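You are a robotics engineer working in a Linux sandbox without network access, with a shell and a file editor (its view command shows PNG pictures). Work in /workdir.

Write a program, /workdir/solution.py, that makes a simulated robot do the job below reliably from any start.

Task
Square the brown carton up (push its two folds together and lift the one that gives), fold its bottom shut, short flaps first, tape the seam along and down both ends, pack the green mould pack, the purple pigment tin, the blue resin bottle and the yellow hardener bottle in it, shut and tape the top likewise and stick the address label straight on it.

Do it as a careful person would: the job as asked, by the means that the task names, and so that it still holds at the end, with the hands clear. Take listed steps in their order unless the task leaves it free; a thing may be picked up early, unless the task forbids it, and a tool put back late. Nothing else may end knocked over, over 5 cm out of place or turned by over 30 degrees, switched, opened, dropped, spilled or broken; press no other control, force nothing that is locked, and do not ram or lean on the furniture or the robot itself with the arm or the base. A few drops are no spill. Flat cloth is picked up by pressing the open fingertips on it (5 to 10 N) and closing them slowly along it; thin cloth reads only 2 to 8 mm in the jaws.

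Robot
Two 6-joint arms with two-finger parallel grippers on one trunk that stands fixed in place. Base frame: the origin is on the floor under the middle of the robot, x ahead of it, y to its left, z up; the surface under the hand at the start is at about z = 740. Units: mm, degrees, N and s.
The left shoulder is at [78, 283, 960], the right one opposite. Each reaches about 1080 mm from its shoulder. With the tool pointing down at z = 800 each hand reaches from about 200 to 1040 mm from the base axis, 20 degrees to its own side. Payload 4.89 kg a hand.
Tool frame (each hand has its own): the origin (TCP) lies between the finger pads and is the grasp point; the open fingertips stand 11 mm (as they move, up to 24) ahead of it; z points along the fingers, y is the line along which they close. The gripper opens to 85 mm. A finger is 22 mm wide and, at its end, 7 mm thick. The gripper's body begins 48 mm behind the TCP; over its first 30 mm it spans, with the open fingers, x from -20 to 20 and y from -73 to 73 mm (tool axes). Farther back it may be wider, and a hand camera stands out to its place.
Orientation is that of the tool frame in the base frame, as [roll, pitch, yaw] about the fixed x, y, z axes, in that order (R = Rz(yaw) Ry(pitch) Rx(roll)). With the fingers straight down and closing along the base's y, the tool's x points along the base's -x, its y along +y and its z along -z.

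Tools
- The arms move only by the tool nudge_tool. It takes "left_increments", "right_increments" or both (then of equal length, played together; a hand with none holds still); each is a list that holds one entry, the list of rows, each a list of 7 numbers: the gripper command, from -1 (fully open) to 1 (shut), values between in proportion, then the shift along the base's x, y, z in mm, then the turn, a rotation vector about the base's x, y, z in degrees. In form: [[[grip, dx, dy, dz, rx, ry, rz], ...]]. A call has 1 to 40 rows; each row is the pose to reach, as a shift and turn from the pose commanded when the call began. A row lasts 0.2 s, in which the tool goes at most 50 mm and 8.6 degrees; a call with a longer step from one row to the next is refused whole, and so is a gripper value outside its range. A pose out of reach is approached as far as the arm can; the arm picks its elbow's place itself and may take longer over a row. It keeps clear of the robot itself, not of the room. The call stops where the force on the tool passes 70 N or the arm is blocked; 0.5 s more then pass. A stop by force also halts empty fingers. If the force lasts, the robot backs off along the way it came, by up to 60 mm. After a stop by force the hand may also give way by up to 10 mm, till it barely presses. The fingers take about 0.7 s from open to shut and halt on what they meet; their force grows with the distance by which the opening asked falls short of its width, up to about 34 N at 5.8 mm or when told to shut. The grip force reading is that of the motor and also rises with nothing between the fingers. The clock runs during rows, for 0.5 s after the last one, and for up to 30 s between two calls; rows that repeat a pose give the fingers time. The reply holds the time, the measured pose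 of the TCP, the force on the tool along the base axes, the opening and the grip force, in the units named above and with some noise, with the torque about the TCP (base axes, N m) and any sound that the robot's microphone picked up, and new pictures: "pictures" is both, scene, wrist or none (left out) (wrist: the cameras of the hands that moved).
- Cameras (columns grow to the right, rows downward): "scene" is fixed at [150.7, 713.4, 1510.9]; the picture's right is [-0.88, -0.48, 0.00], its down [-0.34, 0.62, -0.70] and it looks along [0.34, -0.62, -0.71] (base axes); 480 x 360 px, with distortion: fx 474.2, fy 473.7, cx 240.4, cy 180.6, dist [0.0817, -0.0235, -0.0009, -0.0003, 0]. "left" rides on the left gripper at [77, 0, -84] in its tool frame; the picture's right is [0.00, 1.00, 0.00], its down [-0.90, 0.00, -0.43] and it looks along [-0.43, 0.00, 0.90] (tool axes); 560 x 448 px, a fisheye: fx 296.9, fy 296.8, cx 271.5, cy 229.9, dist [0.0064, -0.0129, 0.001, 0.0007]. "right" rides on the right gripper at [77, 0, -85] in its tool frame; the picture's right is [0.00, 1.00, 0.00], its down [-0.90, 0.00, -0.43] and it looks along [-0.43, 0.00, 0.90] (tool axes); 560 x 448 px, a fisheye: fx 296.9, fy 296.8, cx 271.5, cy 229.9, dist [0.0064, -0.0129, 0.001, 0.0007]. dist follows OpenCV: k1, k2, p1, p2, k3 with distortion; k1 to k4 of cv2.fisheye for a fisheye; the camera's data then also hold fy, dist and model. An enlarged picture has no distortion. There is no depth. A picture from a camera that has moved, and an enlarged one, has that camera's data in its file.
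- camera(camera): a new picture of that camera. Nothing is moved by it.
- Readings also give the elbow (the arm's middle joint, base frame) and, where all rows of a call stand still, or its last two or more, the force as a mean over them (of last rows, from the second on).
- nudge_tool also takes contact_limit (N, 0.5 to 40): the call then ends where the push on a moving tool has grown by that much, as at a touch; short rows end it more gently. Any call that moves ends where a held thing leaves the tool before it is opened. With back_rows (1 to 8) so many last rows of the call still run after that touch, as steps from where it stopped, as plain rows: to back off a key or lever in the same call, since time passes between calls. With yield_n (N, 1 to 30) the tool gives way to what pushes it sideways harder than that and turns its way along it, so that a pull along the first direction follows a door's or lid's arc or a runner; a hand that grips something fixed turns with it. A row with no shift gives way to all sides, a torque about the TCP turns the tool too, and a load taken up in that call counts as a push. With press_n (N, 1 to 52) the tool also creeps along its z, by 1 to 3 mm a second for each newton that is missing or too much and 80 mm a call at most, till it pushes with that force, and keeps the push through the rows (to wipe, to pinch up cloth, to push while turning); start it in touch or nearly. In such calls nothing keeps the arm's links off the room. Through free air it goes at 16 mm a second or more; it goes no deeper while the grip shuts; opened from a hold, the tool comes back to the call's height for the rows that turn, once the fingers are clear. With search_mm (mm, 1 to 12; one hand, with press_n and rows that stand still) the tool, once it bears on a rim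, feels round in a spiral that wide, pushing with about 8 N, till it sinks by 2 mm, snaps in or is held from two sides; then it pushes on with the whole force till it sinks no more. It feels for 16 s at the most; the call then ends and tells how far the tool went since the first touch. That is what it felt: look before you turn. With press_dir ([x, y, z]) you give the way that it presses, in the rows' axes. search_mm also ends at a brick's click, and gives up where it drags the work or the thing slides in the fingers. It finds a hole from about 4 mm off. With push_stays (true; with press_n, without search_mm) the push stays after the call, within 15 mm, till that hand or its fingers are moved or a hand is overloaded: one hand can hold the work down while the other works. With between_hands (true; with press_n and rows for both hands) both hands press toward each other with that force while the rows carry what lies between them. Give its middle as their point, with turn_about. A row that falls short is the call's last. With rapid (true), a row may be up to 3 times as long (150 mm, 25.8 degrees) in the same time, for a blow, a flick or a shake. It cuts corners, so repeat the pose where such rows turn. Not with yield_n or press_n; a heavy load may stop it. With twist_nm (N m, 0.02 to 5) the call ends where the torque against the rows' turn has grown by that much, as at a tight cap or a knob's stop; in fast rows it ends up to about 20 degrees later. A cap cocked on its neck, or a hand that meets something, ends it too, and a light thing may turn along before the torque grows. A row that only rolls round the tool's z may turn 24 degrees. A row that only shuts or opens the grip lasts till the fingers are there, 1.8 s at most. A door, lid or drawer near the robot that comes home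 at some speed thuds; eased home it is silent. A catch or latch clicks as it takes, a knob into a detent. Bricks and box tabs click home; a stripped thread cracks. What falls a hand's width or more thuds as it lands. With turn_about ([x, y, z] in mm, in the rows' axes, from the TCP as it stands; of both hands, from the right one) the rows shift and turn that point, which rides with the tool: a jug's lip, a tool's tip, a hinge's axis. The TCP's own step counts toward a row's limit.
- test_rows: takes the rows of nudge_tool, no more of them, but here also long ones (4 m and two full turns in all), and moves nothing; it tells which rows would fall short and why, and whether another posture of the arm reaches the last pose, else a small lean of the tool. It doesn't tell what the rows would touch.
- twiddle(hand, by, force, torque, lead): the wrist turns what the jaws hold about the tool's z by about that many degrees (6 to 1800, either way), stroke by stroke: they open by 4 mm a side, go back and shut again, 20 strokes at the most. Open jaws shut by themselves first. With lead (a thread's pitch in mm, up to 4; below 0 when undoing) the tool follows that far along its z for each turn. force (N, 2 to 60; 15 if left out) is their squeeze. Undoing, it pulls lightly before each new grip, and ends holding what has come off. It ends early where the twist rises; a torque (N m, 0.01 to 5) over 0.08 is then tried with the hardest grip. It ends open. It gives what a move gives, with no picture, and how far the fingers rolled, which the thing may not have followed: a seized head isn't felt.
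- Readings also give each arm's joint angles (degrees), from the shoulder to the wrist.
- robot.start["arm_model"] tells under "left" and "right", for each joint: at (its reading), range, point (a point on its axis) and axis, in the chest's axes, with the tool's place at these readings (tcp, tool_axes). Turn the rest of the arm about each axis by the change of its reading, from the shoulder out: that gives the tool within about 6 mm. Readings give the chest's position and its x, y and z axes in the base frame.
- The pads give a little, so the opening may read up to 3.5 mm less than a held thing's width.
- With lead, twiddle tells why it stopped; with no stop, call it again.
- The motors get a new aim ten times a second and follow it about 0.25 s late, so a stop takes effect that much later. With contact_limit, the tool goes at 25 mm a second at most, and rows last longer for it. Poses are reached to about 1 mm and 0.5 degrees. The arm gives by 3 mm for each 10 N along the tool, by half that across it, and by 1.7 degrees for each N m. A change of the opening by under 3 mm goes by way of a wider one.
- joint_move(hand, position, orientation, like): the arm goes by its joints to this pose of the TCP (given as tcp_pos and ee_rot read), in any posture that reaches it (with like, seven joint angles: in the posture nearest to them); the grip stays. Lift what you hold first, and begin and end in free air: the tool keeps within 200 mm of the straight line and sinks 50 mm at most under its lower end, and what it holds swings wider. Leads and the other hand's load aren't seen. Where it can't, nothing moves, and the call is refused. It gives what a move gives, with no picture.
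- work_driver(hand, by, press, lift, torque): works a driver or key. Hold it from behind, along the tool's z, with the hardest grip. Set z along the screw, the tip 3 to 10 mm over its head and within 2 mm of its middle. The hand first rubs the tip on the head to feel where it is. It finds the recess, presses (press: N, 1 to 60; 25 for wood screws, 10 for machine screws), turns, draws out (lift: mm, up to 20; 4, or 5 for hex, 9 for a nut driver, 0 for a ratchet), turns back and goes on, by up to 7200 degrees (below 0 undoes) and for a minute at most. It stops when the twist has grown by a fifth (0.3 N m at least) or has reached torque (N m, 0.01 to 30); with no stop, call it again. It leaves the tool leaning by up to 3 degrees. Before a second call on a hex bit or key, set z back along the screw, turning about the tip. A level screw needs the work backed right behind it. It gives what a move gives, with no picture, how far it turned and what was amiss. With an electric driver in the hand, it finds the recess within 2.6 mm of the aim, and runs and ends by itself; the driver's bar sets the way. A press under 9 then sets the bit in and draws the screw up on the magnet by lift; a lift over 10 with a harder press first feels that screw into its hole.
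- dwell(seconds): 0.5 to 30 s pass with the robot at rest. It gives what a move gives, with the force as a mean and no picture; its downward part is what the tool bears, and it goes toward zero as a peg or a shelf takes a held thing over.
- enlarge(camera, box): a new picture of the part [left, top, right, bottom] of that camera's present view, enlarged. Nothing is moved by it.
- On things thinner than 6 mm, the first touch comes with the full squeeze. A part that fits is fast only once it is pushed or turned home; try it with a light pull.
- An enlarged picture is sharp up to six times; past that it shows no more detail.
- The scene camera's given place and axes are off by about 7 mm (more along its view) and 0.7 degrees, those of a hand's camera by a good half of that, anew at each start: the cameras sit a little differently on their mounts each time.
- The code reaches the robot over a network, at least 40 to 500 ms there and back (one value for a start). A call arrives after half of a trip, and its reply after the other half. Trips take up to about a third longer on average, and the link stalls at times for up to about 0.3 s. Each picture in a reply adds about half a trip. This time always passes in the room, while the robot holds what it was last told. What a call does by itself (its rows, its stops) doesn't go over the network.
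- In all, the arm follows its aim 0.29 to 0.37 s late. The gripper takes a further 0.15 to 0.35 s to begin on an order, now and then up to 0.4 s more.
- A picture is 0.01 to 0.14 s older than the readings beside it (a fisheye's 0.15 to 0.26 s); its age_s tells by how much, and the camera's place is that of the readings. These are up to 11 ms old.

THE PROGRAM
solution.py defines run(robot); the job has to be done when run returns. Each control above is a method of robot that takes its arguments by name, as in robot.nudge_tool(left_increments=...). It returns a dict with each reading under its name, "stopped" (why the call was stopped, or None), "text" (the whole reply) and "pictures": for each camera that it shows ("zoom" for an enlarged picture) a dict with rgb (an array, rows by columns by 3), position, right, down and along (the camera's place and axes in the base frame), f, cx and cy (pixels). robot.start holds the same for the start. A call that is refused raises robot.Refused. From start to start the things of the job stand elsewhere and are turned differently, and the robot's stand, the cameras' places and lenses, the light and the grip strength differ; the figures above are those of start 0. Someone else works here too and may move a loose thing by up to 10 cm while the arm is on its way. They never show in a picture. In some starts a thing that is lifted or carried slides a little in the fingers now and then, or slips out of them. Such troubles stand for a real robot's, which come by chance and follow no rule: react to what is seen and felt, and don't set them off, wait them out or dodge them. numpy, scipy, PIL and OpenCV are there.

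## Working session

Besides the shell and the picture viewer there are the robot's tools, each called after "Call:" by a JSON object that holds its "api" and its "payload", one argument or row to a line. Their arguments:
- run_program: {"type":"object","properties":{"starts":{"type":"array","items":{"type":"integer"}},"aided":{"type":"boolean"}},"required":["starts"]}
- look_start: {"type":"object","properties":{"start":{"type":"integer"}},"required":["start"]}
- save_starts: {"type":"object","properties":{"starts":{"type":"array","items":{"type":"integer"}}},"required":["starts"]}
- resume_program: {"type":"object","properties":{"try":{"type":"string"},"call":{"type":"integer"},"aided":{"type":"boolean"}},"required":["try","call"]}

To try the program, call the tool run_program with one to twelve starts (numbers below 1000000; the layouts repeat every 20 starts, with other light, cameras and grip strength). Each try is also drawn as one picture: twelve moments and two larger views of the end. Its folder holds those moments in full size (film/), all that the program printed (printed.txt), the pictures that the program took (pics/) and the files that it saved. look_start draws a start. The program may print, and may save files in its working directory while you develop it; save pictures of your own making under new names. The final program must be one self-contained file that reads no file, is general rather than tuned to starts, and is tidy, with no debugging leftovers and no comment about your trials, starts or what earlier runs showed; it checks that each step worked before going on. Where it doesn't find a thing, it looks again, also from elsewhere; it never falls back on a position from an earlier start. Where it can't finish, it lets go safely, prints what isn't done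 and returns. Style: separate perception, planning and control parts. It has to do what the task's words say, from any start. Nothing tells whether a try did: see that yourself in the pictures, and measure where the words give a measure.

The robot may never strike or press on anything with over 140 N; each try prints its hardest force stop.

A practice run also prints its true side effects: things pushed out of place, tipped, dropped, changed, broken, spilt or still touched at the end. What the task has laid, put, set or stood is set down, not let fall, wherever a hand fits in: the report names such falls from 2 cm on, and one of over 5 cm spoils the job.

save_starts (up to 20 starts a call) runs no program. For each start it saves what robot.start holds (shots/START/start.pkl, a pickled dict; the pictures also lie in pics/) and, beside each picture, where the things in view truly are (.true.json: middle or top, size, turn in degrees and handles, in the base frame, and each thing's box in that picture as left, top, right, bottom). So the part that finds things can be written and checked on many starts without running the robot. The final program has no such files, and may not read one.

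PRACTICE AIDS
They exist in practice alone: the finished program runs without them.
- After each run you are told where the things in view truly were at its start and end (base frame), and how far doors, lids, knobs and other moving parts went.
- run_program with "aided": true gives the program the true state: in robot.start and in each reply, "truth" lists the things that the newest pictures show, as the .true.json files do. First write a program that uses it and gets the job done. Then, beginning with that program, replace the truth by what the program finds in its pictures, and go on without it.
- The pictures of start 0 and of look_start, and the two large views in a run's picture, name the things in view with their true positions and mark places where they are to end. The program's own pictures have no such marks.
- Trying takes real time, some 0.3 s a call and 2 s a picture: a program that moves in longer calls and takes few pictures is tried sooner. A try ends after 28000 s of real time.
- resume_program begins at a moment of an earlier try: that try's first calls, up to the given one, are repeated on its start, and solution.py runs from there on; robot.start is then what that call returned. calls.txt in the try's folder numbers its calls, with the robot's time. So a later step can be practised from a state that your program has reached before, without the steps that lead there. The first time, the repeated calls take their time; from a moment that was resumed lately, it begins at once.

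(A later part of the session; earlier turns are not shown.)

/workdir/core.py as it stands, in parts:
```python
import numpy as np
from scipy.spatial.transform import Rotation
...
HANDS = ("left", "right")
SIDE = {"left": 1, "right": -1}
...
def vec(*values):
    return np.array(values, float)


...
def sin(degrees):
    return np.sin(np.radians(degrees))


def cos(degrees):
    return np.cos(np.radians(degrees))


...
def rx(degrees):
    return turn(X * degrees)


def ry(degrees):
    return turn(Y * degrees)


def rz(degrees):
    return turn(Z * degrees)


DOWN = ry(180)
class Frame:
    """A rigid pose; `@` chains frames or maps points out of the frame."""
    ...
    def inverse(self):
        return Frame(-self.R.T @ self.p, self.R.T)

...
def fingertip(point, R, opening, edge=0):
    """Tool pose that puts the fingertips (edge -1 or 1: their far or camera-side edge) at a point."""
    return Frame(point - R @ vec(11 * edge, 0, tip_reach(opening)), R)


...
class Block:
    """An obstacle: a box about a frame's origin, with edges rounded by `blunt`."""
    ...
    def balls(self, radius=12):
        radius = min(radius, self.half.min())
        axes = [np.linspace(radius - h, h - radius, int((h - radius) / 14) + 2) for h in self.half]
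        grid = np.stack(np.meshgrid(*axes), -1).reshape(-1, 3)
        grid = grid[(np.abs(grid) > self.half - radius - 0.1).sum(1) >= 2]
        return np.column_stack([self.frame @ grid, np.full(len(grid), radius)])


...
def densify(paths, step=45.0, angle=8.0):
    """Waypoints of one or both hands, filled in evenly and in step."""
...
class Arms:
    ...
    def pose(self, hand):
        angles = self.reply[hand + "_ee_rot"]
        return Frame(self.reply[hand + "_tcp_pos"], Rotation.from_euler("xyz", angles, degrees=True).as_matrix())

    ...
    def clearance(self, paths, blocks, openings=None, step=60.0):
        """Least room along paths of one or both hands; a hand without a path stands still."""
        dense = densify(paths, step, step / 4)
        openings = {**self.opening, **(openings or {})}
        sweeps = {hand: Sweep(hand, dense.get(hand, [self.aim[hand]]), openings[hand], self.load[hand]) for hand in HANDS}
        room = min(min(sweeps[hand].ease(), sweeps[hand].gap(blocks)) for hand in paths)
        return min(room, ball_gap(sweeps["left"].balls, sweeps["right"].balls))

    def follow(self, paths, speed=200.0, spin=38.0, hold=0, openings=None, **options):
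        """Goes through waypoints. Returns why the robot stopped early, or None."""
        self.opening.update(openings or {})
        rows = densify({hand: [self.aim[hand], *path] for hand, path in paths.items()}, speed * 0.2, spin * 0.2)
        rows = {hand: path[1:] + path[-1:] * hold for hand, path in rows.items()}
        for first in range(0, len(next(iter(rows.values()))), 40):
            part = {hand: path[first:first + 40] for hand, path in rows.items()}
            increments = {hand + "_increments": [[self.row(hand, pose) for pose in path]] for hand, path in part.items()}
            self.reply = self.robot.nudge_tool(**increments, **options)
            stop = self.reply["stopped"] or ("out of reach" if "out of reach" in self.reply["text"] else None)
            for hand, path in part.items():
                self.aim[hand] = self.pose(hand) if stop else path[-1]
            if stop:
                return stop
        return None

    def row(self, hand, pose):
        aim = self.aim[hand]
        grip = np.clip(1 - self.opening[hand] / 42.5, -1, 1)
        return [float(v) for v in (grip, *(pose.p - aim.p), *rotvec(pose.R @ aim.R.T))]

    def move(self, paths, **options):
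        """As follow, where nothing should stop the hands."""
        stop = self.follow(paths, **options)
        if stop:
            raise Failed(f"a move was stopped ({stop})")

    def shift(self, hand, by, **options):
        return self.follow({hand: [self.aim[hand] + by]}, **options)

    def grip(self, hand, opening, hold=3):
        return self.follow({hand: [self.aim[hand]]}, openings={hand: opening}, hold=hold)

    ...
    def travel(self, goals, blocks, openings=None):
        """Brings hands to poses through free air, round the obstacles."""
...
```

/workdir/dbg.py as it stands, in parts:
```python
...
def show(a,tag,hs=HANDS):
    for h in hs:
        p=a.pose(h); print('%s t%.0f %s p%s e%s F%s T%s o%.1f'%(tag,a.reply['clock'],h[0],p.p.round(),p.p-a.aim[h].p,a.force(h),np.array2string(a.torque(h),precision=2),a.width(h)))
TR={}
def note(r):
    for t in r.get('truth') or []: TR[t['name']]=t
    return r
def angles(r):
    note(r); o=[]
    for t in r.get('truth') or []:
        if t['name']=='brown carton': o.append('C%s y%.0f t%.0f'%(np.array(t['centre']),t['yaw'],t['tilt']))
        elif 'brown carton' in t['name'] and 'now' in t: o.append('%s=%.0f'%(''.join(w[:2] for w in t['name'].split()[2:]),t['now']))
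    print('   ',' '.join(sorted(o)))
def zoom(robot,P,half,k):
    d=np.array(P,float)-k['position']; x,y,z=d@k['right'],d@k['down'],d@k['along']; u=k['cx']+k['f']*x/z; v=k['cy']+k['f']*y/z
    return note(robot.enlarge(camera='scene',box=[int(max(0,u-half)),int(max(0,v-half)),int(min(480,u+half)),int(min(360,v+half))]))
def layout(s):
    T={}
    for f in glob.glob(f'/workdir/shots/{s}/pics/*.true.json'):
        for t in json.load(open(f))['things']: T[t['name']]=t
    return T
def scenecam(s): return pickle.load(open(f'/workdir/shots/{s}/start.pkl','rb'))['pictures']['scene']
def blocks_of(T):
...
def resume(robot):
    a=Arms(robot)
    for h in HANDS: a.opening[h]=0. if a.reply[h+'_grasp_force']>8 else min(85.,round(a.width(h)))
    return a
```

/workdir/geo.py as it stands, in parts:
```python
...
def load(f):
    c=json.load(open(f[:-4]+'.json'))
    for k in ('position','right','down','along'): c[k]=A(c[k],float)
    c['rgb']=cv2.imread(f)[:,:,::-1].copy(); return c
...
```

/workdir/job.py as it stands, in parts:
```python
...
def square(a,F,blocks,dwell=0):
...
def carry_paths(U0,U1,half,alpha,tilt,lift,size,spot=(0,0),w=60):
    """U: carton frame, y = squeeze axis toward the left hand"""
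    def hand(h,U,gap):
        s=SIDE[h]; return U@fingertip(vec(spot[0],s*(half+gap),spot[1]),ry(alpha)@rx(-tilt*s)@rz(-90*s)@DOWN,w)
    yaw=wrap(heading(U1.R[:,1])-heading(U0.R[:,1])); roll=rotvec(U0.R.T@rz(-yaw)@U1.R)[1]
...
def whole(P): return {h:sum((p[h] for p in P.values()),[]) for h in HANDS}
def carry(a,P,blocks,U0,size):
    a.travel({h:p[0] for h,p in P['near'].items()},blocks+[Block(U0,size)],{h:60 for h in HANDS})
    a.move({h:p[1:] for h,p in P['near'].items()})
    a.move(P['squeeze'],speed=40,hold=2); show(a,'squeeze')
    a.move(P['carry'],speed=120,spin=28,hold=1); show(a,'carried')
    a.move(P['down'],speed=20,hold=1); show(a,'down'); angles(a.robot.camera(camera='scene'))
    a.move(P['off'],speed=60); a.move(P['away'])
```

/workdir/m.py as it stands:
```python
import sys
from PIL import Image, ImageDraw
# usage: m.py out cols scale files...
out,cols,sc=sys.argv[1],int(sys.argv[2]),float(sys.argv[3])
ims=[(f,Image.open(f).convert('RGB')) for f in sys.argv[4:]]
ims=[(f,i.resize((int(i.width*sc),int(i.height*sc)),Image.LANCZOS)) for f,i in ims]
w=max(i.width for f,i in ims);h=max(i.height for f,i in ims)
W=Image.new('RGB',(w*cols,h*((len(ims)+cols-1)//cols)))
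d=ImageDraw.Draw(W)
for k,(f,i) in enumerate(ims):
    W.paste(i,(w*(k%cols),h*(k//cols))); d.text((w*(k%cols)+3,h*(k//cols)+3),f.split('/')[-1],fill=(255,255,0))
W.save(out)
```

```bash
cd /workdir
cat runs/020_start3/calls.txt | tail -10 | tr '\n' ';'
python3 - <<'E'
s=open('core.py').read()
i=s.index("        for first in range(0, len(next(iter(rows.values()))), 40):"); j=s.index("    def row(self")
s=s[:i]+'''        while any(rows.values()):
            part = {hand: path[:40] for hand, path in rows.items()}
            increments = {hand + "_increments": [[self.row(hand, pose) for pose in path]] for hand, path in part.items()}
            self.reply = self.robot.nudge_tool(**increments, **options)
            stop = self.reply["stopped"] or ("out of reach" if "out of reach" in self.reply["text"] else None)
            for hand, path in part.items():
                self.aim[hand] = self.pose(hand) if stop else path[-1]
            lost = re.search(r"row (\\d+) \\((\\w+) hand\\): the held thing left", stop or "")
            if lost and self.load[lost[2]] is None:
                rows = densify({hand: [self.aim[hand], *path[int(lost[1]) - 1:]] for hand, path in rows.items()}, speed * 0.21, spin * 0.2)
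                rows = {hand: path[1:] for hand, path in rows.items()}
            elif stop:
                return stop
            else:
                rows = {hand: path[40:] for hand, path in rows.items()}
        return None

'''+s[j:]
s=s.replace("import numpy as np","import re\n\nimport numpy as np",1)
open('core.py','w').write(s)
s=open('job.py').read()
s=s.replace("rz(-90*s)@DOWN,w)","rz(-90*s)@DOWN,w,-1)")
s+='''
def flap_pose(K,h,half,hinge,th,r,tilt,w,out=0):
    """K.y points to the left hand's flap"""
    s=SIDE[h]; R=rx(-tilt*s)@rz(-90*s)@DOWN; n=vec(0,s*cos(th),sin(th)); u=vec(0,-s*sin(th),cos(th))
    return K@fingertip(vec(0,s*half,hinge)+r*u+n*(3.5+out+11*abs(n@R[:,0])),R,w)
def fold(a,K,half,hinge,last,r,tilt,w,blocks,dwell=10,look=None):
    P=lambda ths,out=0:{h:[flap_pose(K,h,half,hinge,th,r,tilt,w,out) for th in ths] for h in HANDS}
    p=P([0],20); a.travel({h:p[h][0]+50*Z for h in HANDS},blocks+[Block(K,(140,200,232) if half>80 else (200,140,232))],{h:w for h in HANDS}); a.move(p)
    for ths in ([0,15,30,45],[60,75,88],*([[100,110,120],[last]] if last>100 else [[last]])):
        a.move(P(ths),speed=50,hold=2); show(a,ths[-1]); angles(look())
    a.shift('left',0*Z,hold=dwell); show(a,'dwell')
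    a.move(P(np.arange(last-15,50,-15)),speed=60); a.move({h:[a.aim[h]+110*Z+K.R[:,1]*SIDE[h]*40] for h in HANDS}); angles(look())
'''
open('job.py','w').write(s)
E
cat > solution.py <<'E'
import sys; sys.path.insert(0,'/workdir')
from job import *
def run(robot):
    a=resume(robot); T=layout(3); B=list(blocks_of(T).values()); k=scenecam(3)
    U0=Frame([479,-24,808.5],rz(-3)); size=vec(232,197,137)
    U1=Frame((480,20,856),ry(90))
    P=carry_paths(U0,U1,98.5,-35,25,15,size); print(a.clearance(whole(P),B,{h:60 for h in HANDS}))
    carry(a,P,B,U0,size)
    U0=Frame(U1.p); U1=Frame(U1.p,rz(-90)); size=vec(137,197,232)
    P=carry_paths(U0,U1,98.5,0,25,4,size); print(a.clearance(whole(P),B,{h:60 for h in HANDS}))
    carry(a,P,B,U0,size)
    look=lambda:zoom(robot,U1.p+30*Z,55,k)
    fold(a,U1,95,47,133,45,15,14,B,look=look)
    fold(a,Frame(U1.p),65,51,92,38,28,60,B,look=look)
E
```

```text
16 31.1 s camera;17 34.6 s nudge_tool;18 34.9 s camera;19 41.4 s nudge_tool;20 42.8 s nudge_tool;21 45.6 s nudge_tool;22 50.9 s nudge_tool;23 52.9 s nudge_tool;24 53.1 s camera;25 54.7 s nudge_tool;
```

Call:
{"api": "resume_program", "payload": {
  "try": "020_start3",
  "call": 18,
  "aided": true
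}}

```text
start 3: the program crashed; ended at 97 s after 33 calls; force stops 1, the hardest at 81 N; side effects: parcel back bottom is still touched; parcel front bottom is still touched; picture: runs/021_start3/film.png
truly, at the start (base frame, mm): brown carton middle [484.0, 70.0, 742.0], turned -93.0 degrees; green mould pack middle [357.0, -225.0, 761.0], turned -91.0 degrees; brown carton inside top [440.0, 72.0, 808.0], turned -93.0 degrees; purple pigment tin middle [335.0, -40.0, 756.0], turned 156.0 degrees; blue resin bottle middle [656.0, -36.0, 780.0], turned -128.0 degrees; yellow hardener bottle middle [556.0, -219.0, 775.0], turned -7.0 degrees; address label middle [655.0, -194.0, 815.0], turned -86.0 degrees; upper cottage storey middle [535.0, -308.0, 767.0], turned -110.0 degrees; red cottage roof middle [632.0, -338.0, 771.0], turned -90.0 degrees; lower cottage storey middle [457.0, -353.0, 763.0], turned -75.0 degrees; red tape gun middle [503.0, 263.0, 769.0], turned 3.0 degrees; label feeder middle [735.0, -189.0, 808.0], turned -86.0 degrees; garden base middle [532.0, -538.0, 753.0], turned -90.0 degrees; red turret top middle [382.0, -293.0, 754.0], turned -90.0 degrees; brown carton left top flap middle [566.0, 96.0, 748.0], turned to 0.0 degrees (shut 90.0, open 0.0); battery tea light middle [372.0, -373.0, 757.0], turned -90.0 degrees
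truly, at the end (base frame, mm): brown carton middle [482.0, 87.0, 856.0], turned 180.0 degrees; green mould pack middle [357.0, -225.0, 761.0], turned -91.0 degrees; brown carton inside top [482.0, 20.0, 901.0], turned 180.0 degrees; purple pigment tin middle [335.0, -40.0, 756.0], turned 156.0 degrees; blue resin bottle middle [656.0, -36.0, 780.0], turned -128.0 degrees; yellow hardener bottle middle [556.0, -219.0, 775.0], turned -7.0 degrees; address label middle [655.0, -194.0, 815.0], turned -86.0 degrees; brown carton back bottom flap middle [482.0, -40.0, 940.0], turned to 10.5 degrees (shut 90.0, open 0.0); brown carton front bottom flap middle [482.0, 81.0, 940.0], turned to 10.4 degrees (shut 90.0, open 0.0); brown carton back wall middle [482.0, -47.0, 856.0], turned to 90.1 degrees (shut 90.0, open 0.0); brown carton left bottom flap middle [547.0, 20.0, 913.0], turned to 72.9 degrees (shut 90.0, open 0.0); brown carton right bottom flap middle [417.0, 21.0, 913.0], turned to 72.5 degrees (shut 90.0, open 0.0); brown carton left wall middle [579.0, 20.0, 856.0], turned to 89.9 degrees (shut 90.0, open 0.0); brown carton right wall middle [385.0, 21.0, 856.0], turned to 89.9 degrees (shut 90.0, open 0.0); brown carton back top flap middle [482.0, -46.0, 773.0], turned to 0.7 degrees (shut 90.0, open 0.0); brown carton front top flap middle [482.0, 87.0, 773.0], turned to 0.9 degrees (shut 90.0, open 0.0)
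truly, parts that move: brown carton left top flap turns from 90 (shut) to 0 (open) degrees: 0 at the start, 0 to 0 on the way, -0 at the end; brown carton left wall turns from 90 (shut) to 0 (open) degrees: 2 at the start, 2 to 135 on the way, 89.9 at the end; brown carton right wall turns from 90 (shut) to 0 (open) degrees: 2 at the start, 2 to 135 on the way, 89.9 at the end; brown carton back wall turns from 90 (shut) to 0 (open) degrees: 178 at the start, 45 to 178 on the way, 90.1 at the end; brown carton left bottom flap turns from 90 (shut) to 0 (open) degrees: 0 at the start, 0 to 126.6 on the way, 72.9 at the end; brown carton right bottom flap turns from 90 (shut) to 0 (open) degrees: -0 at the start, -0 to 125.5 on the way, 72.5 at the end; brown carton right top flap turns from 90 (shut) to 0 (open) degrees: -0 at the start, -0 to -0 on the way, -0 at the end; brown carton back bottom flap turns from 90 (shut) to 0 (open) degrees: 0 at the start, -1.7 to 10.5 on the way, 10.5 at the end
6
down t67 r p[365.  22. 868.] e[-2.7  1.7  0.9] F[-7.8 -0.9  5. ] T[-0.03  0.   -0.06] o60.7
    C[481.  89. 857.] y-180 t90 babofl=0 bawa=91 frbofl=0 lebofl=-0 letofl=-0 lewa=89 ribofl=-0 ritofl=-0 riwa=89
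45 t76 l p[556.  20. 964.] e[ 0.5 -0.3 -0.2] F[4.8 0.8 1.4] T[ 0.   -0.08  0.02] o14.1
45 t76 r p[403.  20. 965.] e[-1.6  0.4  0.5] F[-3.7  0.1  0.2] T[ 0.01  0.06 -0.02] o14.0
    C[480.  90. 856.] y-180 t90 babofl=0 bawa=91 frbofl=0 lebofl=44 letofl=-0 lewa=89 ribofl=44 ritofl=-0 riwa=89
88 t79 l p[538.  19. 937.] e[ 2.  -1.   3.1] F[2.3 1.3 4.6] T[ 0.02 -0.05  0.  ] o14.1
88 t79 r p[424.  20. 936.] e[ 0.8 -0.4  2.1] F[-2.5 -0.7  2.2] T[0.02 0.07 0.  ] o14.0
    C[480.  89. 856.] y-180 t90 babofl=0 bawa=91 frbofl=0 lebofl=80 letofl=-0 lewa=89 ribofl=82 ritofl=-0 riwa=89
120 t81 l p[536.  20. 916.] e[-0.5 -0.4  2.5] F[ 0.1 -0.6  3.7] T[-0.05 -0.01 -0.04] o14.1
120 t81 r p[424.  20. 916.] e[ 0.8 -0.3  2.2] F[-0.1  1.5  4.5] T[0.02 0.   0.  ] o14.0
    C[480.  89. 856.] y-180 t90 babofl=-0 bawa=91 frbofl=0 lebofl=113 letofl=-0 lewa=89 ribofl=112 ritofl=-0 riwa=89
133 t83 l p[539.  20. 907.] e[-0.2  0.5  2.3] F[0.1 1.  3.6] T[-0.14 -0.04  0.02] o14.1
133 t83 r p[421.  21. 907.] e[0.8 0.9 2.1] F[ 1.2 -0.1  3.1] T[ 0.    0.03 -0.01] o14.0
    C[480.  90. 856.] y-180 t90 babofl=-2 bawa=91 frbofl=0 lebofl=126 letofl=-0 lewa=89 ribofl=125 ritofl=-0 riwa=89
dwell t86 l p[539.  20. 907.] e[-0.2  0.5  2.1] F[-0.9  0.5  3.3] T[-0.09  0.    0.04] o14.1
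dwell t86 r p[421.  21. 907.] e[0.7 0.9 2. ] F[0.9 0.1 2.9] T[0.02 0.01 0.01] o14.0
    C[480.  90. 856.] y-180 t90 babofl=-2 bawa=91 frbofl=0 lebofl=73 letofl=-0 lewa=89 ribofl=72 ritofl=-0 riwa=89
Traceback (most recent call last):
  File "solution.py", line 14, in run
    fold(a,Frame(U1.p),65,51,92,38,28,60,B,look=look)
    ~~~~^^^^^^^^^^^^^^^^^^^^^^^^^^^^^^^^^^^^^^^^^^^^^
  File "/workdir/job.py", line 55, in fold
    a.move(P(ths),speed=50,hold=2); show(a,ths[-1]); angles(look())
    ~~~~~~^^^^^^^^^^^^^^^^^^^^^^^^
  File "/workdir/core.py", line 325, in move
    raise Failed(f"a move was stopped ({stop})")
core.Failed: a move was stopped (stopped in row 9 (left hand): the force on the tool passed its limit at 81 N (the readings are from after the stop); the commanded pose is now the measured one)
```

```bash
cd /workdir; head -14 runs/021_start3/printed.txt; python3 m.py v/a.png 5 .8 $(ls runs/021_start3/pics/*zoom.png)
```

```text
27.977395478124663
squeeze t44 l p[478.  93. 819.] e[0.5 4.2 0.4] F[ 0.6 12.1  0.2] T[ 0.18 -0.02 -0.01] o60.2
squeeze t44 r p[ 467. -139.  819.] e[ 1.2 -2.5  0.8] F[ -0.2 -13.   -0.6] T[-0.21  0.05 -0.02] o60.0
carried t49 l p[489. 136. 870.] e[-0.8  3.1  1.6] F[ 0.2  8.7 -0.1] T[ 0.03 -0.02 -0.12] o60.2
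carried t49 r p[491. -96. 869.] e[ 1.  -3.7  0.7] F[  0.6 -10.2  -0.7] T[-0.05  0.05  0.09] o60.5
down t51 l p[490. 136. 864.] e[-0.   3.8  2. ] F[-1.1 11.   4.4] T[-0.04  0.06 -0.17] o60.6
down t51 r p[490. -96. 863.] e[ 0.3 -3.   0.9] F[  0.7 -11.3  -0.2] T[-0.09  0.07  0.12] o60.5
    C[413.  21. 856.] y-90 t90 babofl=0 batofl=1 bawa=91 lebofl=-0 letofl=-0 lewa=89 ribofl=-0 ritofl=-0 riwa=89
36.66319289492334
squeeze t60 l p[480. 137. 867.] e[ 0.5  4.4 -0.7] F[-0.2 11.8  0.3] T[ 0.1  -0.02 -0.06] o59.8
squeeze t60 r p[481. -95. 869.] e[ 0.9 -2.2  0.6] F[  0.1 -10.3   0.1] T[-0.13 -0.02  0.01] o60.0
carried t65 l p[596.  21. 873.] e[ 3.2  0.8 -0.4] F[10.2  0.7  0.1] T[ 0.05 -0.13 -0.05] o59.8
carried t65 r p[364.  21. 872.] e[-3.3  0.6 -1. ] F[-10.5  -0.2  -0.5] T[-0.07  0.14  0.  ] o60.4
down t67 l p[597.  21. 868.] e[4.  0.6 1. ] F[10.7 -0.2  0.7] T[ 0.11 -0.13 -0.1 ] o60.6
```

View /workdir/v/a.png

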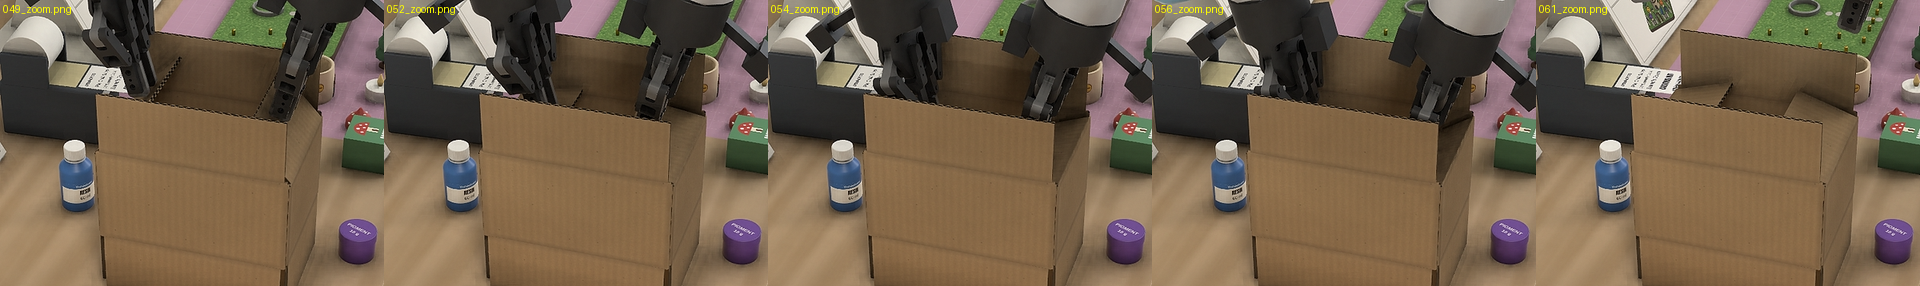

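```bash
cd /workdir
cat runs/021_start3/calls.txt | tail -6 | tr '\n' ';'
cat >> job.py <<'E'
def close_long(a,K,blocks,look):
    box=Block(K,(200,140,232))
    R=rz(-90)@DOWN
    hold=lambda z:K@fingertip(vec(0,32,z),R,85)
    f=lambda h,th,out=0,t=50,r=45:flap_pose(K,h,65,51,th,r,t,60,out)
    a.travel({'left':hold(125),'right':f('right',0,25)+40*Z},blocks+[box],{'left':85,'right':60})
    a.move({'left':[hold(80),hold(43)],'right':[f('right',0,25),f('right',0,8)]},speed=60,hold=1); show(a,'hold'); angles(look())
    print(a.follow({'right':[f('right',th,0,50,r) for th,r in ((0,50),(15,50),(30,50),(45,50),(60,50),(75,50),(89,50))]},speed=50,contact_limit=15)); show(a,'first'); angles(look())
    a.move({'left':[hold(135),f('left',0,25,35)+50*Z,f('left',0,15,35)]},openings={'left':60})
    print(a.follow({'left':[f('left',th,0,t,r) for th,t,r in ((0,35,50),(15,35,50),(30,35,50),(45,35,48),(60,35,46),(75,35,44),(90,35,42))]},speed=50,contact_limit=15)); 
    a.shift('left',0*Z,hold=10); show(a,'second'); angles(look())
    a.move({h:[a.aim[h]+25*Z+K.R[:,1]*SIDE[h]*10,a.aim[h]+120*Z+K.R[:,1]*SIDE[h]*60] for h in HANDS},speed=100); angles(look())
GUN_BALLS=np.vstack([Block(Frame((36.5,8,0)),(90,90,58)).balls(25),Block(Frame((-90,-18,0)),(125,22,34)).balls(),[(141,-51,z,13) for z in (-16,0,16)],[(100,-35,z,22) for z in (-8,8)]])
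def with_load(F,balls): return np.column_stack([F@balls[:,:3],balls[:,3]])
def take_gun(a,G,blocks,tilt=15):
    P=G@Frame((-48,-18,0),ry(-tilt)@rz(180)@DOWN)
    a.travel({'left':Frame((450,600,1100),DOWN)},blocks)
    a.travel({'right':P+100*Z},blocks,{'right':60}); a.move({'right':[P]}); a.grip('right',0,5); show(a,'gun',['right'])
    tip=G@(141,-18,-29)
    a.move({'right':[Frame(tip+G.R@ry(t)@G.R.T@(P.p-tip),P.R) for t in (10,20,30,40)]+[P+200*Z+30*X]},speed=80,hold=3); show(a,'lift',['right'])
    r=note(a.robot.camera(camera='right')); t=TR['red tape gun']; print(t['tilt'],t['yaw'],a.pose('right').inverse()@t['centre'],a.pose('right').inverse()@t['handles'][0])
E
cat > solution.py <<'E'
import sys; sys.path.insert(0,'/workdir')
from job import *
def run(robot):
    a=resume(robot); T=layout(3); Bd=blocks_of(T); B=list(Bd.values()); k=scenecam(3)
    K=Frame((480,22,856))
    look=lambda:zoom(robot,K.p+30*Z,55,k)
    close_long(a,K,B,look)
    G=Bd.pop('red tape gun').frame
    take_gun(a,G,list(Bd.values())+[Block(K,(200,140,232))]); robot.camera(camera='scene')
E
```

```text
46 88.1 s nudge_tool;47 89.7 s nudge_tool;48 89.9 s enlarge;49 93.1 s nudge_tool;50 94.4 s nudge_tool;51 96.9 s nudge_tool;
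```

Call:
{"api": "resume_program", "payload": {
  "try": "021_start3",
  "call": 48,
  "aided": true
}}

```text
start 3: the program ran to its end; ended at 132 s after 18 calls; force stops 0; side effects: parcel tape gun is still touched; picture: runs/022_start3/film.png
truly, at the start (base frame, mm): brown carton middle [484.0, 70.0, 742.0], turned -93.0 degrees; green mould pack middle [357.0, -225.0, 761.0], turned -91.0 degrees; brown carton inside top [440.0, 72.0, 808.0], turned -93.0 degrees; purple pigment tin middle [335.0, -40.0, 756.0], turned 156.0 degrees; blue resin bottle middle [656.0, -36.0, 780.0], turned -128.0 degrees; yellow hardener bottle middle [556.0, -219.0, 775.0], turned -7.0 degrees; address label middle [655.0, -194.0, 815.0], turned -86.0 degrees; upper cottage storey middle [535.0, -308.0, 767.0], turned -110.0 degrees; red cottage roof middle [632.0, -338.0, 771.0], turned -90.0 degrees; lower cottage storey middle [457.0, -353.0, 763.0], turned -75.0 degrees; red tape gun middle [503.0, 263.0, 769.0], turned 3.0 degrees; label feeder middle [735.0, -189.0, 808.0], turned -86.0 degrees; garden base middle [532.0, -538.0, 753.0], turned -90.0 degrees; red turret top middle [382.0, -293.0, 754.0], turned -90.0 degrees; brown carton left top flap middle [566.0, 96.0, 748.0], turned to 0.0 degrees (shut 90.0, open 0.0); battery tea light middle [372.0, -373.0, 757.0], turned -90.0 degrees
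truly, at the end (base frame, mm): brown carton middle [497.0, 139.0, 856.0], turned 174.0 degrees; green mould pack middle [357.0, -225.0, 761.0], turned -91.0 degrees; brown carton inside top [490.0, 72.0, 901.0], turned 174.0 degrees; purple pigment tin middle [335.0, -40.0, 756.0], turned 156.0 degrees; blue resin bottle middle [656.0, -36.0, 780.0], turned -128.0 degrees; address label middle [655.0, -194.0, 815.0], turned -86.0 degrees; red tape gun middle [541.0, 261.0, 957.0], turned 3.0 degrees; brown carton front bottom flap middle [497.0, 139.0, 940.0], turned to -1.5 degrees (shut 90.0, open 0.0); brown carton right bottom flap middle [421.0, 78.0, 913.0], turned to 72.8 degrees (shut 90.0, open 0.0); brown carton left bottom flap middle [552.0, 68.0, 913.0], turned to 72.4 degrees (shut 90.0, open 0.0); brown carton right wall middle [390.0, 82.0, 856.0], turned to 86.5 degrees (shut 90.0, open 0.0); brown carton front top flap middle [497.0, 138.0, 773.0], turned to 1.0 degrees (shut 90.0, open 0.0); brown carton left wall middle [583.0, 63.0, 856.0], turned to 86.5 degrees (shut 90.0, open 0.0); brown carton back bottom flap middle [476.0, 6.0, 940.0], turned to -1.6 degrees (shut 90.0, open 0.0); brown carton back wall middle [476.0, 7.0, 856.0], turned to 93.5 degrees (shut 90.0, open 0.0); brown carton right top flap middle [390.0, 83.0, 777.0], turned to -0.0 degrees (shut 90.0, open 0.0)
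truly, parts that move: brown carton left top flap turns from 90 (shut) to 0 (open) degrees: 0 at the start, 0 to 0 on the way, -0 at the end; brown carton right wall turns from 90 (shut) to 0 (open) degrees: 89.6 at the start, 86.5 to 89.8 on the way, 86.5 at the end; brown carton back wall turns from 90 (shut) to 0 (open) degrees: 90.4 at the start, 90.2 to 93.5 on the way, 93.5 at the end; brown carton right bottom flap turns from 90 (shut) to 0 (open) degrees: -0 at the start, -0 to 126.1 on the way, 72.8 at the end; brown carton right top flap turns from 90 (shut) to 0 (open) degrees: -0 at the start, -0 to -0 on the way, -0 at the end; brown carton back bottom flap turns from 90 (shut) to 0 (open) degrees: 0 at the start, -1.6 to 2.6 on the way, -1.6 at the end; brown carton back top flap turns from 90 (shut) to 0 (open) degrees: 0 at the start, -1.6 to 1.1 on the way, 1.1 at the end; brown carton left wall turns from 90 (shut) to 0 (open) degrees: 89.6 at the start, 86.5 to 89.8 on the way, 86.5 at the end
hold t95 l p[481.  54. 910.] e[ 1.4 -0.1  0.8] F[0.1 0.8 2.8] T[ 0.01  0.   -0.03] o85.0
hold t95 r p[478. -77. 964.] e[-2.4 -1.8  0.1] F[ 0.4 -0.6  0.2] T[-0.04  0.    0.  ] o59.6
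    C[480.  90. 856.] y-179 t90 babofl=-2 bawa=91 frbofl=0 frtofl=1 lebofl=97 letofl=-0 lewa=89 ribofl=97 riwa=89
None
first t100 l p[481.  54. 910.] e[1.2 0.  0.8] F[-0.4  0.5  2. ] T[ 0.02  0.03 -0.01] o85.0
first t100 r p[478. -11. 930.] e[-2.2 -4.  -1.4] F[-0.4 -2.4  1.3] T[ 0.03  0.01 -0.01] o60.0
    C[483. 145. 856.] y180 t90 babofl=3 batofl=-2 bawa=92 frbofl=0 frtofl=3 lebofl=97 lewa=88 ribofl=97 riwa=88
None
second t111 l p[481.  55. 935.] e[ 1.4 -0.2  2.8] F[0.7 0.3 1.1] T[-0.02  0.03 -0.01] o60.4
second t111 r p[478. -11. 930.] e[-2.2 -3.3 -1.4] F[ 0.1 -0.2 -0.3] T[-0.03 -0.01  0.01] o59.5
    C[483. 146. 856.] y180 t90 babofl=2 batofl=-1 bawa=92 frbofl=0 frtofl=1 lebofl=83 lewa=88 ribofl=83 riwa=88
    C[483. 146. 856.] y180 t90 babofl=2 batofl=-1 bawa=92 frbofl=0 frtofl=1 lebofl=73 lewa=88 ribofl=72 riwa=88
gun t126 r p[454. 240. 769.] e[-2.1 -2.5 -0.1] F[ 0.  -0.4  2.1] T[0.05 0.   0.05] o22.4
lift t131 r p[485. 240. 971.] e[-1.1 -2.3  1.6] F[ 0.4 -0.3 -4.5] T[-0.13  0.32  0.04] o22.4
19 3.0 [ 51.6 -18.1  27.8] [-26.4  -0.3 -25. ]
```

```bash
cd /workdir; python3 m.py v/a.png 3 .9 $(ls runs/022_start3/pics/*.png | tail -6)
```

```text
(no output)
```

View /workdir/v/a.png

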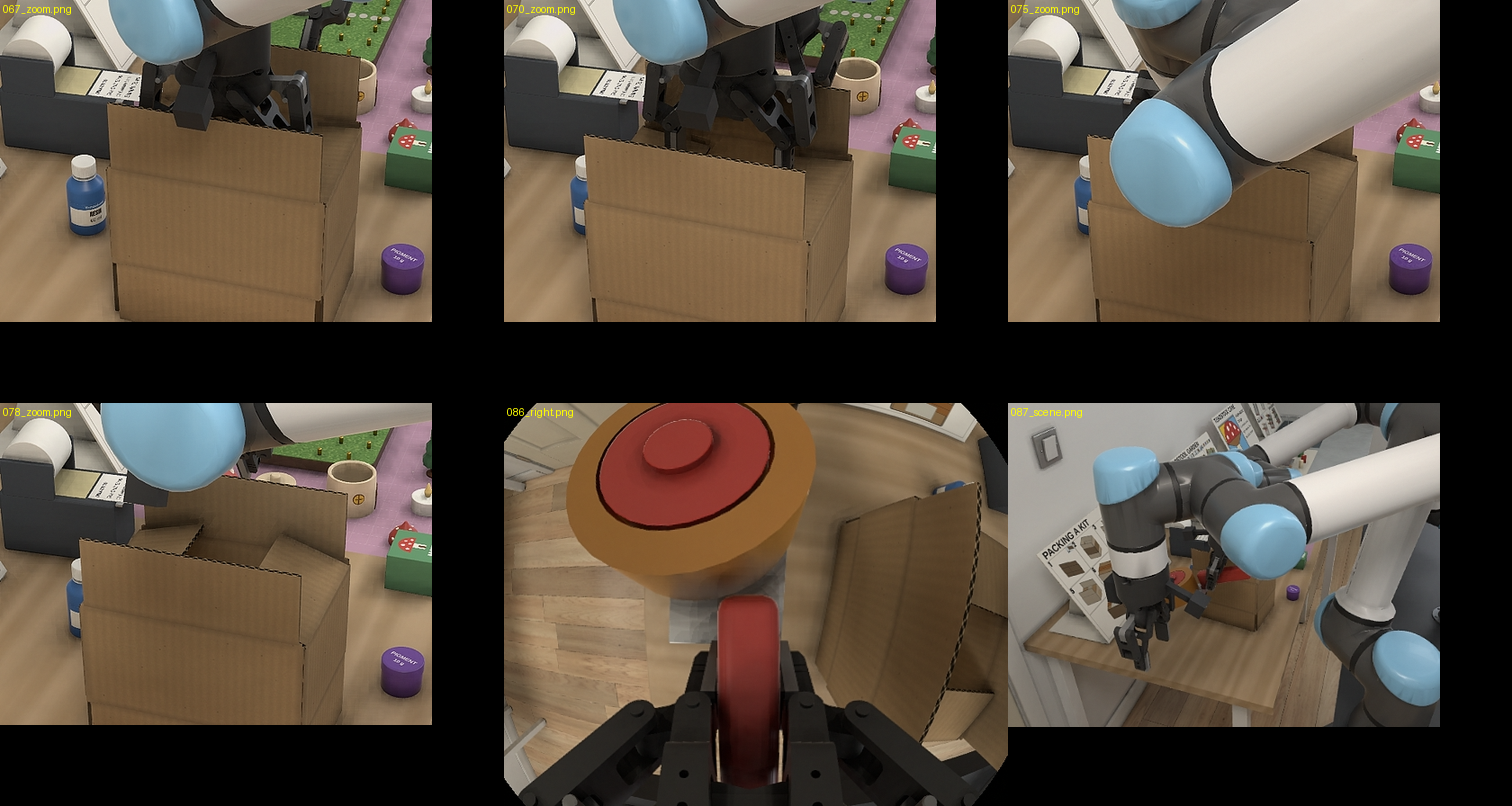

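```bash
cd /workdir
cat > solution.py <<'E'
import sys; sys.path.insert(0,'/workdir')
from job import *
def run(robot):
    a=resume(robot); T=layout(3); Bd=blocks_of(T); B=list(Bd.values()); k=scenecam(3)
    K=Frame((480,22,856),rz(-90))
    look=lambda:zoom(robot,K.p+30*Z,55,k)
    P=lambda ths,out=0:{h:[flap_pose(K,h,95,47,th,48,np.interp(th,[110,140],[15,10]),14,out) for th in ths] for h in HANDS}
    a.move(P([50]))
    for last,dw in ((133,12),(146,0),(146,8)):
        a.move(P([75,90,105,120,last-6,last]),speed=60,hold=1); show(a,last); angles(look())
        if dw: a.reply=robot.dwell(seconds=dw); show(a,'dwell')
        a.move(P([last-10,120,105,90,75,60]),speed=80); angles(look())
    a.move({h:[a.aim[h]+100*Z] for h in HANDS})
    K=Frame(K.p); P=lambda ths,out=0:{h:[flap_pose(K,h,65,51,th,np.interp(th,[30,90],[50,40]),30,60,out) for th in ths] for h in HANDS}
    p=P([0],15); a.travel({h:p[h][0]+50*Z for h in HANDS},B+[Block(K,(200,140,232))],{h:60 for h in HANDS}); a.move(p)
    for ths in ([0,10,20],[35,50],[65,80,93]):
        s=a.follow(P(ths),speed=50,hold=2,contact_limit=14); show(a,ths[-1]); angles(look())
        if s: print(s); return
    a.reply=robot.dwell(seconds=3)
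    a.move(P([75,60,45,30]),speed=60); a.move({h:[a.aim[h]+110*Z+Y*SIDE[h]*40] for h in HANDS}); angles(look())
E
```

```text
(no output)
```

Call:
{"api": "resume_program", "payload": {
  "try": "021_start3",
  "call": 48,
  "aided": true
}}

```text
start 3: the program ran to its end; ended at 150 s after 28 calls; force stops 0; side effects: none; picture: runs/023_start3/film.png
truly, at the start (base frame, mm): brown carton middle [484.0, 70.0, 742.0], turned -93.0 degrees; green mould pack middle [357.0, -225.0, 761.0], turned -91.0 degrees; brown carton inside top [440.0, 72.0, 808.0], turned -93.0 degrees; purple pigment tin middle [335.0, -40.0, 756.0], turned 156.0 degrees; blue resin bottle middle [656.0, -36.0, 780.0], turned -128.0 degrees; yellow hardener bottle middle [556.0, -219.0, 775.0], turned -7.0 degrees; address label middle [655.0, -194.0, 815.0], turned -86.0 degrees; upper cottage storey middle [535.0, -308.0, 767.0], turned -110.0 degrees; red cottage roof middle [632.0, -338.0, 771.0], turned -90.0 degrees; lower cottage storey middle [457.0, -353.0, 763.0], turned -75.0 degrees; red tape gun middle [503.0, 263.0, 769.0], turned 3.0 degrees; label feeder middle [735.0, -189.0, 808.0], turned -86.0 degrees; garden base middle [532.0, -538.0, 753.0], turned -90.0 degrees; red turret top middle [382.0, -293.0, 754.0], turned -90.0 degrees; brown carton left top flap middle [566.0, 96.0, 748.0], turned to 0.0 degrees (shut 90.0, open 0.0); battery tea light middle [372.0, -373.0, 757.0], turned -90.0 degrees
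truly, at the end (base frame, mm): brown carton middle [481.0, 92.0, 856.0], turned 180.0 degrees; green mould pack middle [357.0, -225.0, 761.0], turned -91.0 degrees; brown carton inside top [481.0, 26.0, 901.0], turned 180.0 degrees; purple pigment tin middle [335.0, -40.0, 756.0], turned 156.0 degrees; blue resin bottle middle [656.0, -36.0, 780.0], turned -128.0 degrees; yellow hardener bottle middle [556.0, -219.0, 775.0], turned -7.0 degrees; address label middle [655.0, -194.0, 815.0], turned -86.0 degrees; brown carton front bottom flap middle [481.0, 68.0, 930.0], turned to 46.8 degrees (shut 90.0, open 0.0); brown carton back bottom flap middle [478.0, -17.0, 930.0], turned to 47.6 degrees (shut 90.0, open 0.0); brown carton left bottom flap middle [543.0, 26.0, 905.0], turned to 87.0 degrees (shut 90.0, open 0.0); brown carton right bottom flap middle [416.0, 25.0, 905.0], turned to 87.1 degrees (shut 90.0, open 0.0); brown carton back wall middle [478.0, -41.0, 856.0], turned to 91.0 degrees (shut 90.0, open 0.0); brown carton left wall middle [576.0, 25.0, 856.0], turned to 89.0 degrees (shut 90.0, open 0.0); brown carton right wall middle [383.0, 26.0, 856.0], turned to 89.0 degrees (shut 90.0, open 0.0); brown carton back top flap middle [478.0, -40.0, 773.0], turned to 1.5 degrees (shut 90.0, open 0.0); brown carton front top flap middle [481.0, 92.0, 773.0], turned to 0.3 degrees (shut 90.0, open 0.0)
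truly, parts that move: brown carton left top flap turns from 90 (shut) to 0 (open) degrees: 0 at the start, 0 to 0 on the way, -0 at the end; brown carton left bottom flap turns from 90 (shut) to 0 (open) degrees: 72.7 at the start, 72.7 to 142.8 on the way, 87 at the end; brown carton right bottom flap turns from 90 (shut) to 0 (open) degrees: 72.4 at the start, 72.4 to 144.5 on the way, 87.1 at the end; brown carton back bottom flap turns from 90 (shut) to 0 (open) degrees: -1.5 at the start, -1.5 to 85 on the way, 47.6 at the end; brown carton front bottom flap turns from 90 (shut) to 0 (open) degrees: 0 at the start, 0 to 83.2 on the way, 46.8 at the end; brown carton left wall turns from 90 (shut) to 0 (open) degrees: 89.3 at the start, 88.5 to 89.3 on the way, 89 at the end; brown carton right wall turns from 90 (shut) to 0 (open) degrees: 89.3 at the start, 88.5 to 89.3 on the way, 89 at the end; brown carton back wall turns from 90 (shut) to 0 (open) degrees: 90.7 at the start, 90.7 to 91.5 on the way, 91 at the end
3.9
133 t93 r p[422.  20. 904.] e[-2.4 -1.7  0.7] F[1.  1.2 2.7] T[0.   0.01 0.02] o14.1
    C[480.  89. 856.] y-179 t90 babofl=-2 bawa=91 frbofl=0 lebofl=129 letofl=-0 lewa=89 ribofl=130 ritofl=-0 riwa=89
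dwell t106 l p[537.  21. 904.] e[ 0.8 -0.7  0.5] F[-1.1  0.7  3.1] T[-0.02 -0.01  0.01] o13.9
dwell t106 r p[422.  20. 904.] e[-2.4 -1.7  0.6] F[ 0.3 -0.1  2.5] T[-0.03 -0.01 -0.01] o14.1
    C[481.  89. 856.] y-179 t90 babofl=-2 bawa=91 frbofl=0 lebofl=78 letofl=-0 lewa=89 ribofl=79 ritofl=-0 riwa=89
146 t112 l p[541.  22. 896.] e[-0.2 -0.5  1.7] F[-1.2 -0.9  3.1] T[-0.03  0.   -0.01] o13.9
146 t112 r p[417.  20. 894.] e[-2.1 -2.1 -0.1] F[0.7 0.7 3.8] T[0.02 0.01 0.  ] o14.1
    C[481.  89. 856.] y-179 t90 babofl=-2 bawa=91 frbofl=0 lebofl=140 letofl=-0 lewa=89 ribofl=144 ritofl=-0 riwa=89
    C[480.  89. 856.] y-179 t90 babofl=-2 bawa=92 frbofl=0 lebofl=81 letofl=-0 lewa=88 ribofl=83 ritofl=-0 riwa=88
146 t117 l p[542.  21. 896.] e[ 1.3 -1.4  1.1] F[-0.9  0.4  3.4] T[ 0.02 -0.01 -0.02] o13.9
146 t117 r p[418.  19. 895.] e[-1.3 -2.9  0.5] F[1.4 0.6 2.8] T[ 0.03 -0.02  0.01] o14.1
    C[480.  88. 856.] y-179 t90 babofl=-2 bawa=92 frbofl=0 lebofl=143 letofl=-0 lewa=88 ribofl=143 ritofl=-0 riwa=88
dwell t126 l p[542.  21. 896.] e[ 1.3 -1.4  1. ] F[-0.9 -0.7  3.1] T[0.   0.03 0.  ] o13.9
dwell t126 r p[418.  19. 895.] e[-1.4 -2.9  0.5] F[0.8 0.6 2.9] T[ 0.01  0.   -0.03] o14.1
    C[480.  89. 856.] y-179 t90 babofl=-1 bawa=92 frbofl=0 lebofl=86 letofl=-0 lewa=88 ribofl=86 ritofl=-0 riwa=88
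20 t137 l p[481.  90. 975.] e[1.2 1.5 1.4] F[ 0.5  6.5 -0.3] T[ 0.06  0.03 -0.01] o60.1
20 t137 r p[478. -49. 972.] e[-2.2 -3.7 -1.3] F[ 0.2 -5.7 -0.2] T[-0.07 -0.03  0.08] o59.6
    C[481.  92. 860.] y180 t91 babofl=16 batofl=1 bawa=91 frbofl=20 frtofl=0 lebofl=86 lewa=89 ribofl=86 riwa=89
50 t140 l p[481.  65. 959.] e[0.7 0.8 2.1] F[-1.7  4.4  2.6] T[-0.07  0.02  0.  ] o60.4
50 t140 r p[478. -23. 960.] e[-2.4 -2.7  2.7] F[-0.8 -3.1  5.6] T[0.08 0.04 0.01] o60.0
    C[481.  93. 856.] y180 t90 babofl=43 batofl=2 bawa=91 frbofl=50 frtofl=0 lebofl=87 lewa=89 ribofl=87 riwa=89
93 t142 l p[481.  54. 935.] e[ 0.7 -1.9  5.1] F[-0.2 -3.2  5.8] T[-0.04  0.03  0.04] o60.4
93 t142 r p[478. -12. 934.] e[-2.4 -0.8  3.2] F[-0.5  4.8  9.1] T[0.13 0.03 0.01] o60.0
    C[481.  93. 856.] y180 t90 babofl=84 batofl=2 bawa=91 frbofl=83 frtofl=0 lebofl=89 lewa=89 ribofl=89 riwa=89
    C[481.  92. 856.] y180 t90 babofl=48 batofl=2 bawa=91 frbofl=47 frtofl=0 lebofl=87 lewa=89 ribofl=87 riwa=89
```

```bash
cd /workdir
cat runs/023_start3/calls.txt | tail -2 | tr '\n' ';'
cat >> job.py <<'E'
ROLLER=vec(141.5,-51,0)
GRIP=Frame((-58.3,-18,-5.8),ry(-34)@rz(180)@DOWN)
def gun_at(K,x,z,tau,grip=GRIP,y=0):
    Q=rz(270)@ry(90)@rz(tau); return K@Frame(vec(x,y,z)-Q@ROLLER,Q)@grip
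E
cat > solution.py <<'E'
import sys; sys.path.insert(0,'/workdir')
from job import *
def run(robot):
    a=resume(robot); T=layout(3); Bd=blocks_of(T); k=scenecam(3)
    K=Frame((479.5,25.5,856)); box=Block(K+-8*Z,(200,140,216))
    look=lambda:zoom(robot,K.p+30*Z,55,k)
    G=Bd.pop('red tape gun').frame; B=list(Bd.values())
    take_gun(a,G,B+[box]); a.load['right']=with_load(GRIP.inverse(),GUN_BALLS)
    g=lambda *x:gun_at(K,*x)
    a.travel({'right':g(150,60,-10)},B+[box]); show(a,'gun up',['right'])
    r=note(a.robot.camera(camera='right')); t=TR['red tape gun']; print(t['tilt'],t['yaw'],a.pose('right').inverse()@t['centre'])
    hold=lambda x,z,w=50:K@fingertip(vec(x,0,z),ry(-10)@DOWN,w)
    a.travel({'left':hold(-55,125)},B+[box],{'left':50})
    a.move({'left':[hold(-55,70)]},speed=60); print(a.follow({'left':[hold(-55,45)]},contact_limit=22)); a.shift('left',0*Z,hold=3); show(a,'hold',['left']); angles(look())
    a.move({'right':[g(125,0,-10)]},hold=3); show(a,'by wall',['right']); robot.camera(camera='left')
    print(a.follow({'right':[g(98,0,-10)]},contact_limit=4)); a.shift('right',0*Z,hold=3); show(a,'wall'); robot.camera(camera='left')
E
```

```text
75 149.9 s nudge_tool;76 150.1 s enlarge;
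```

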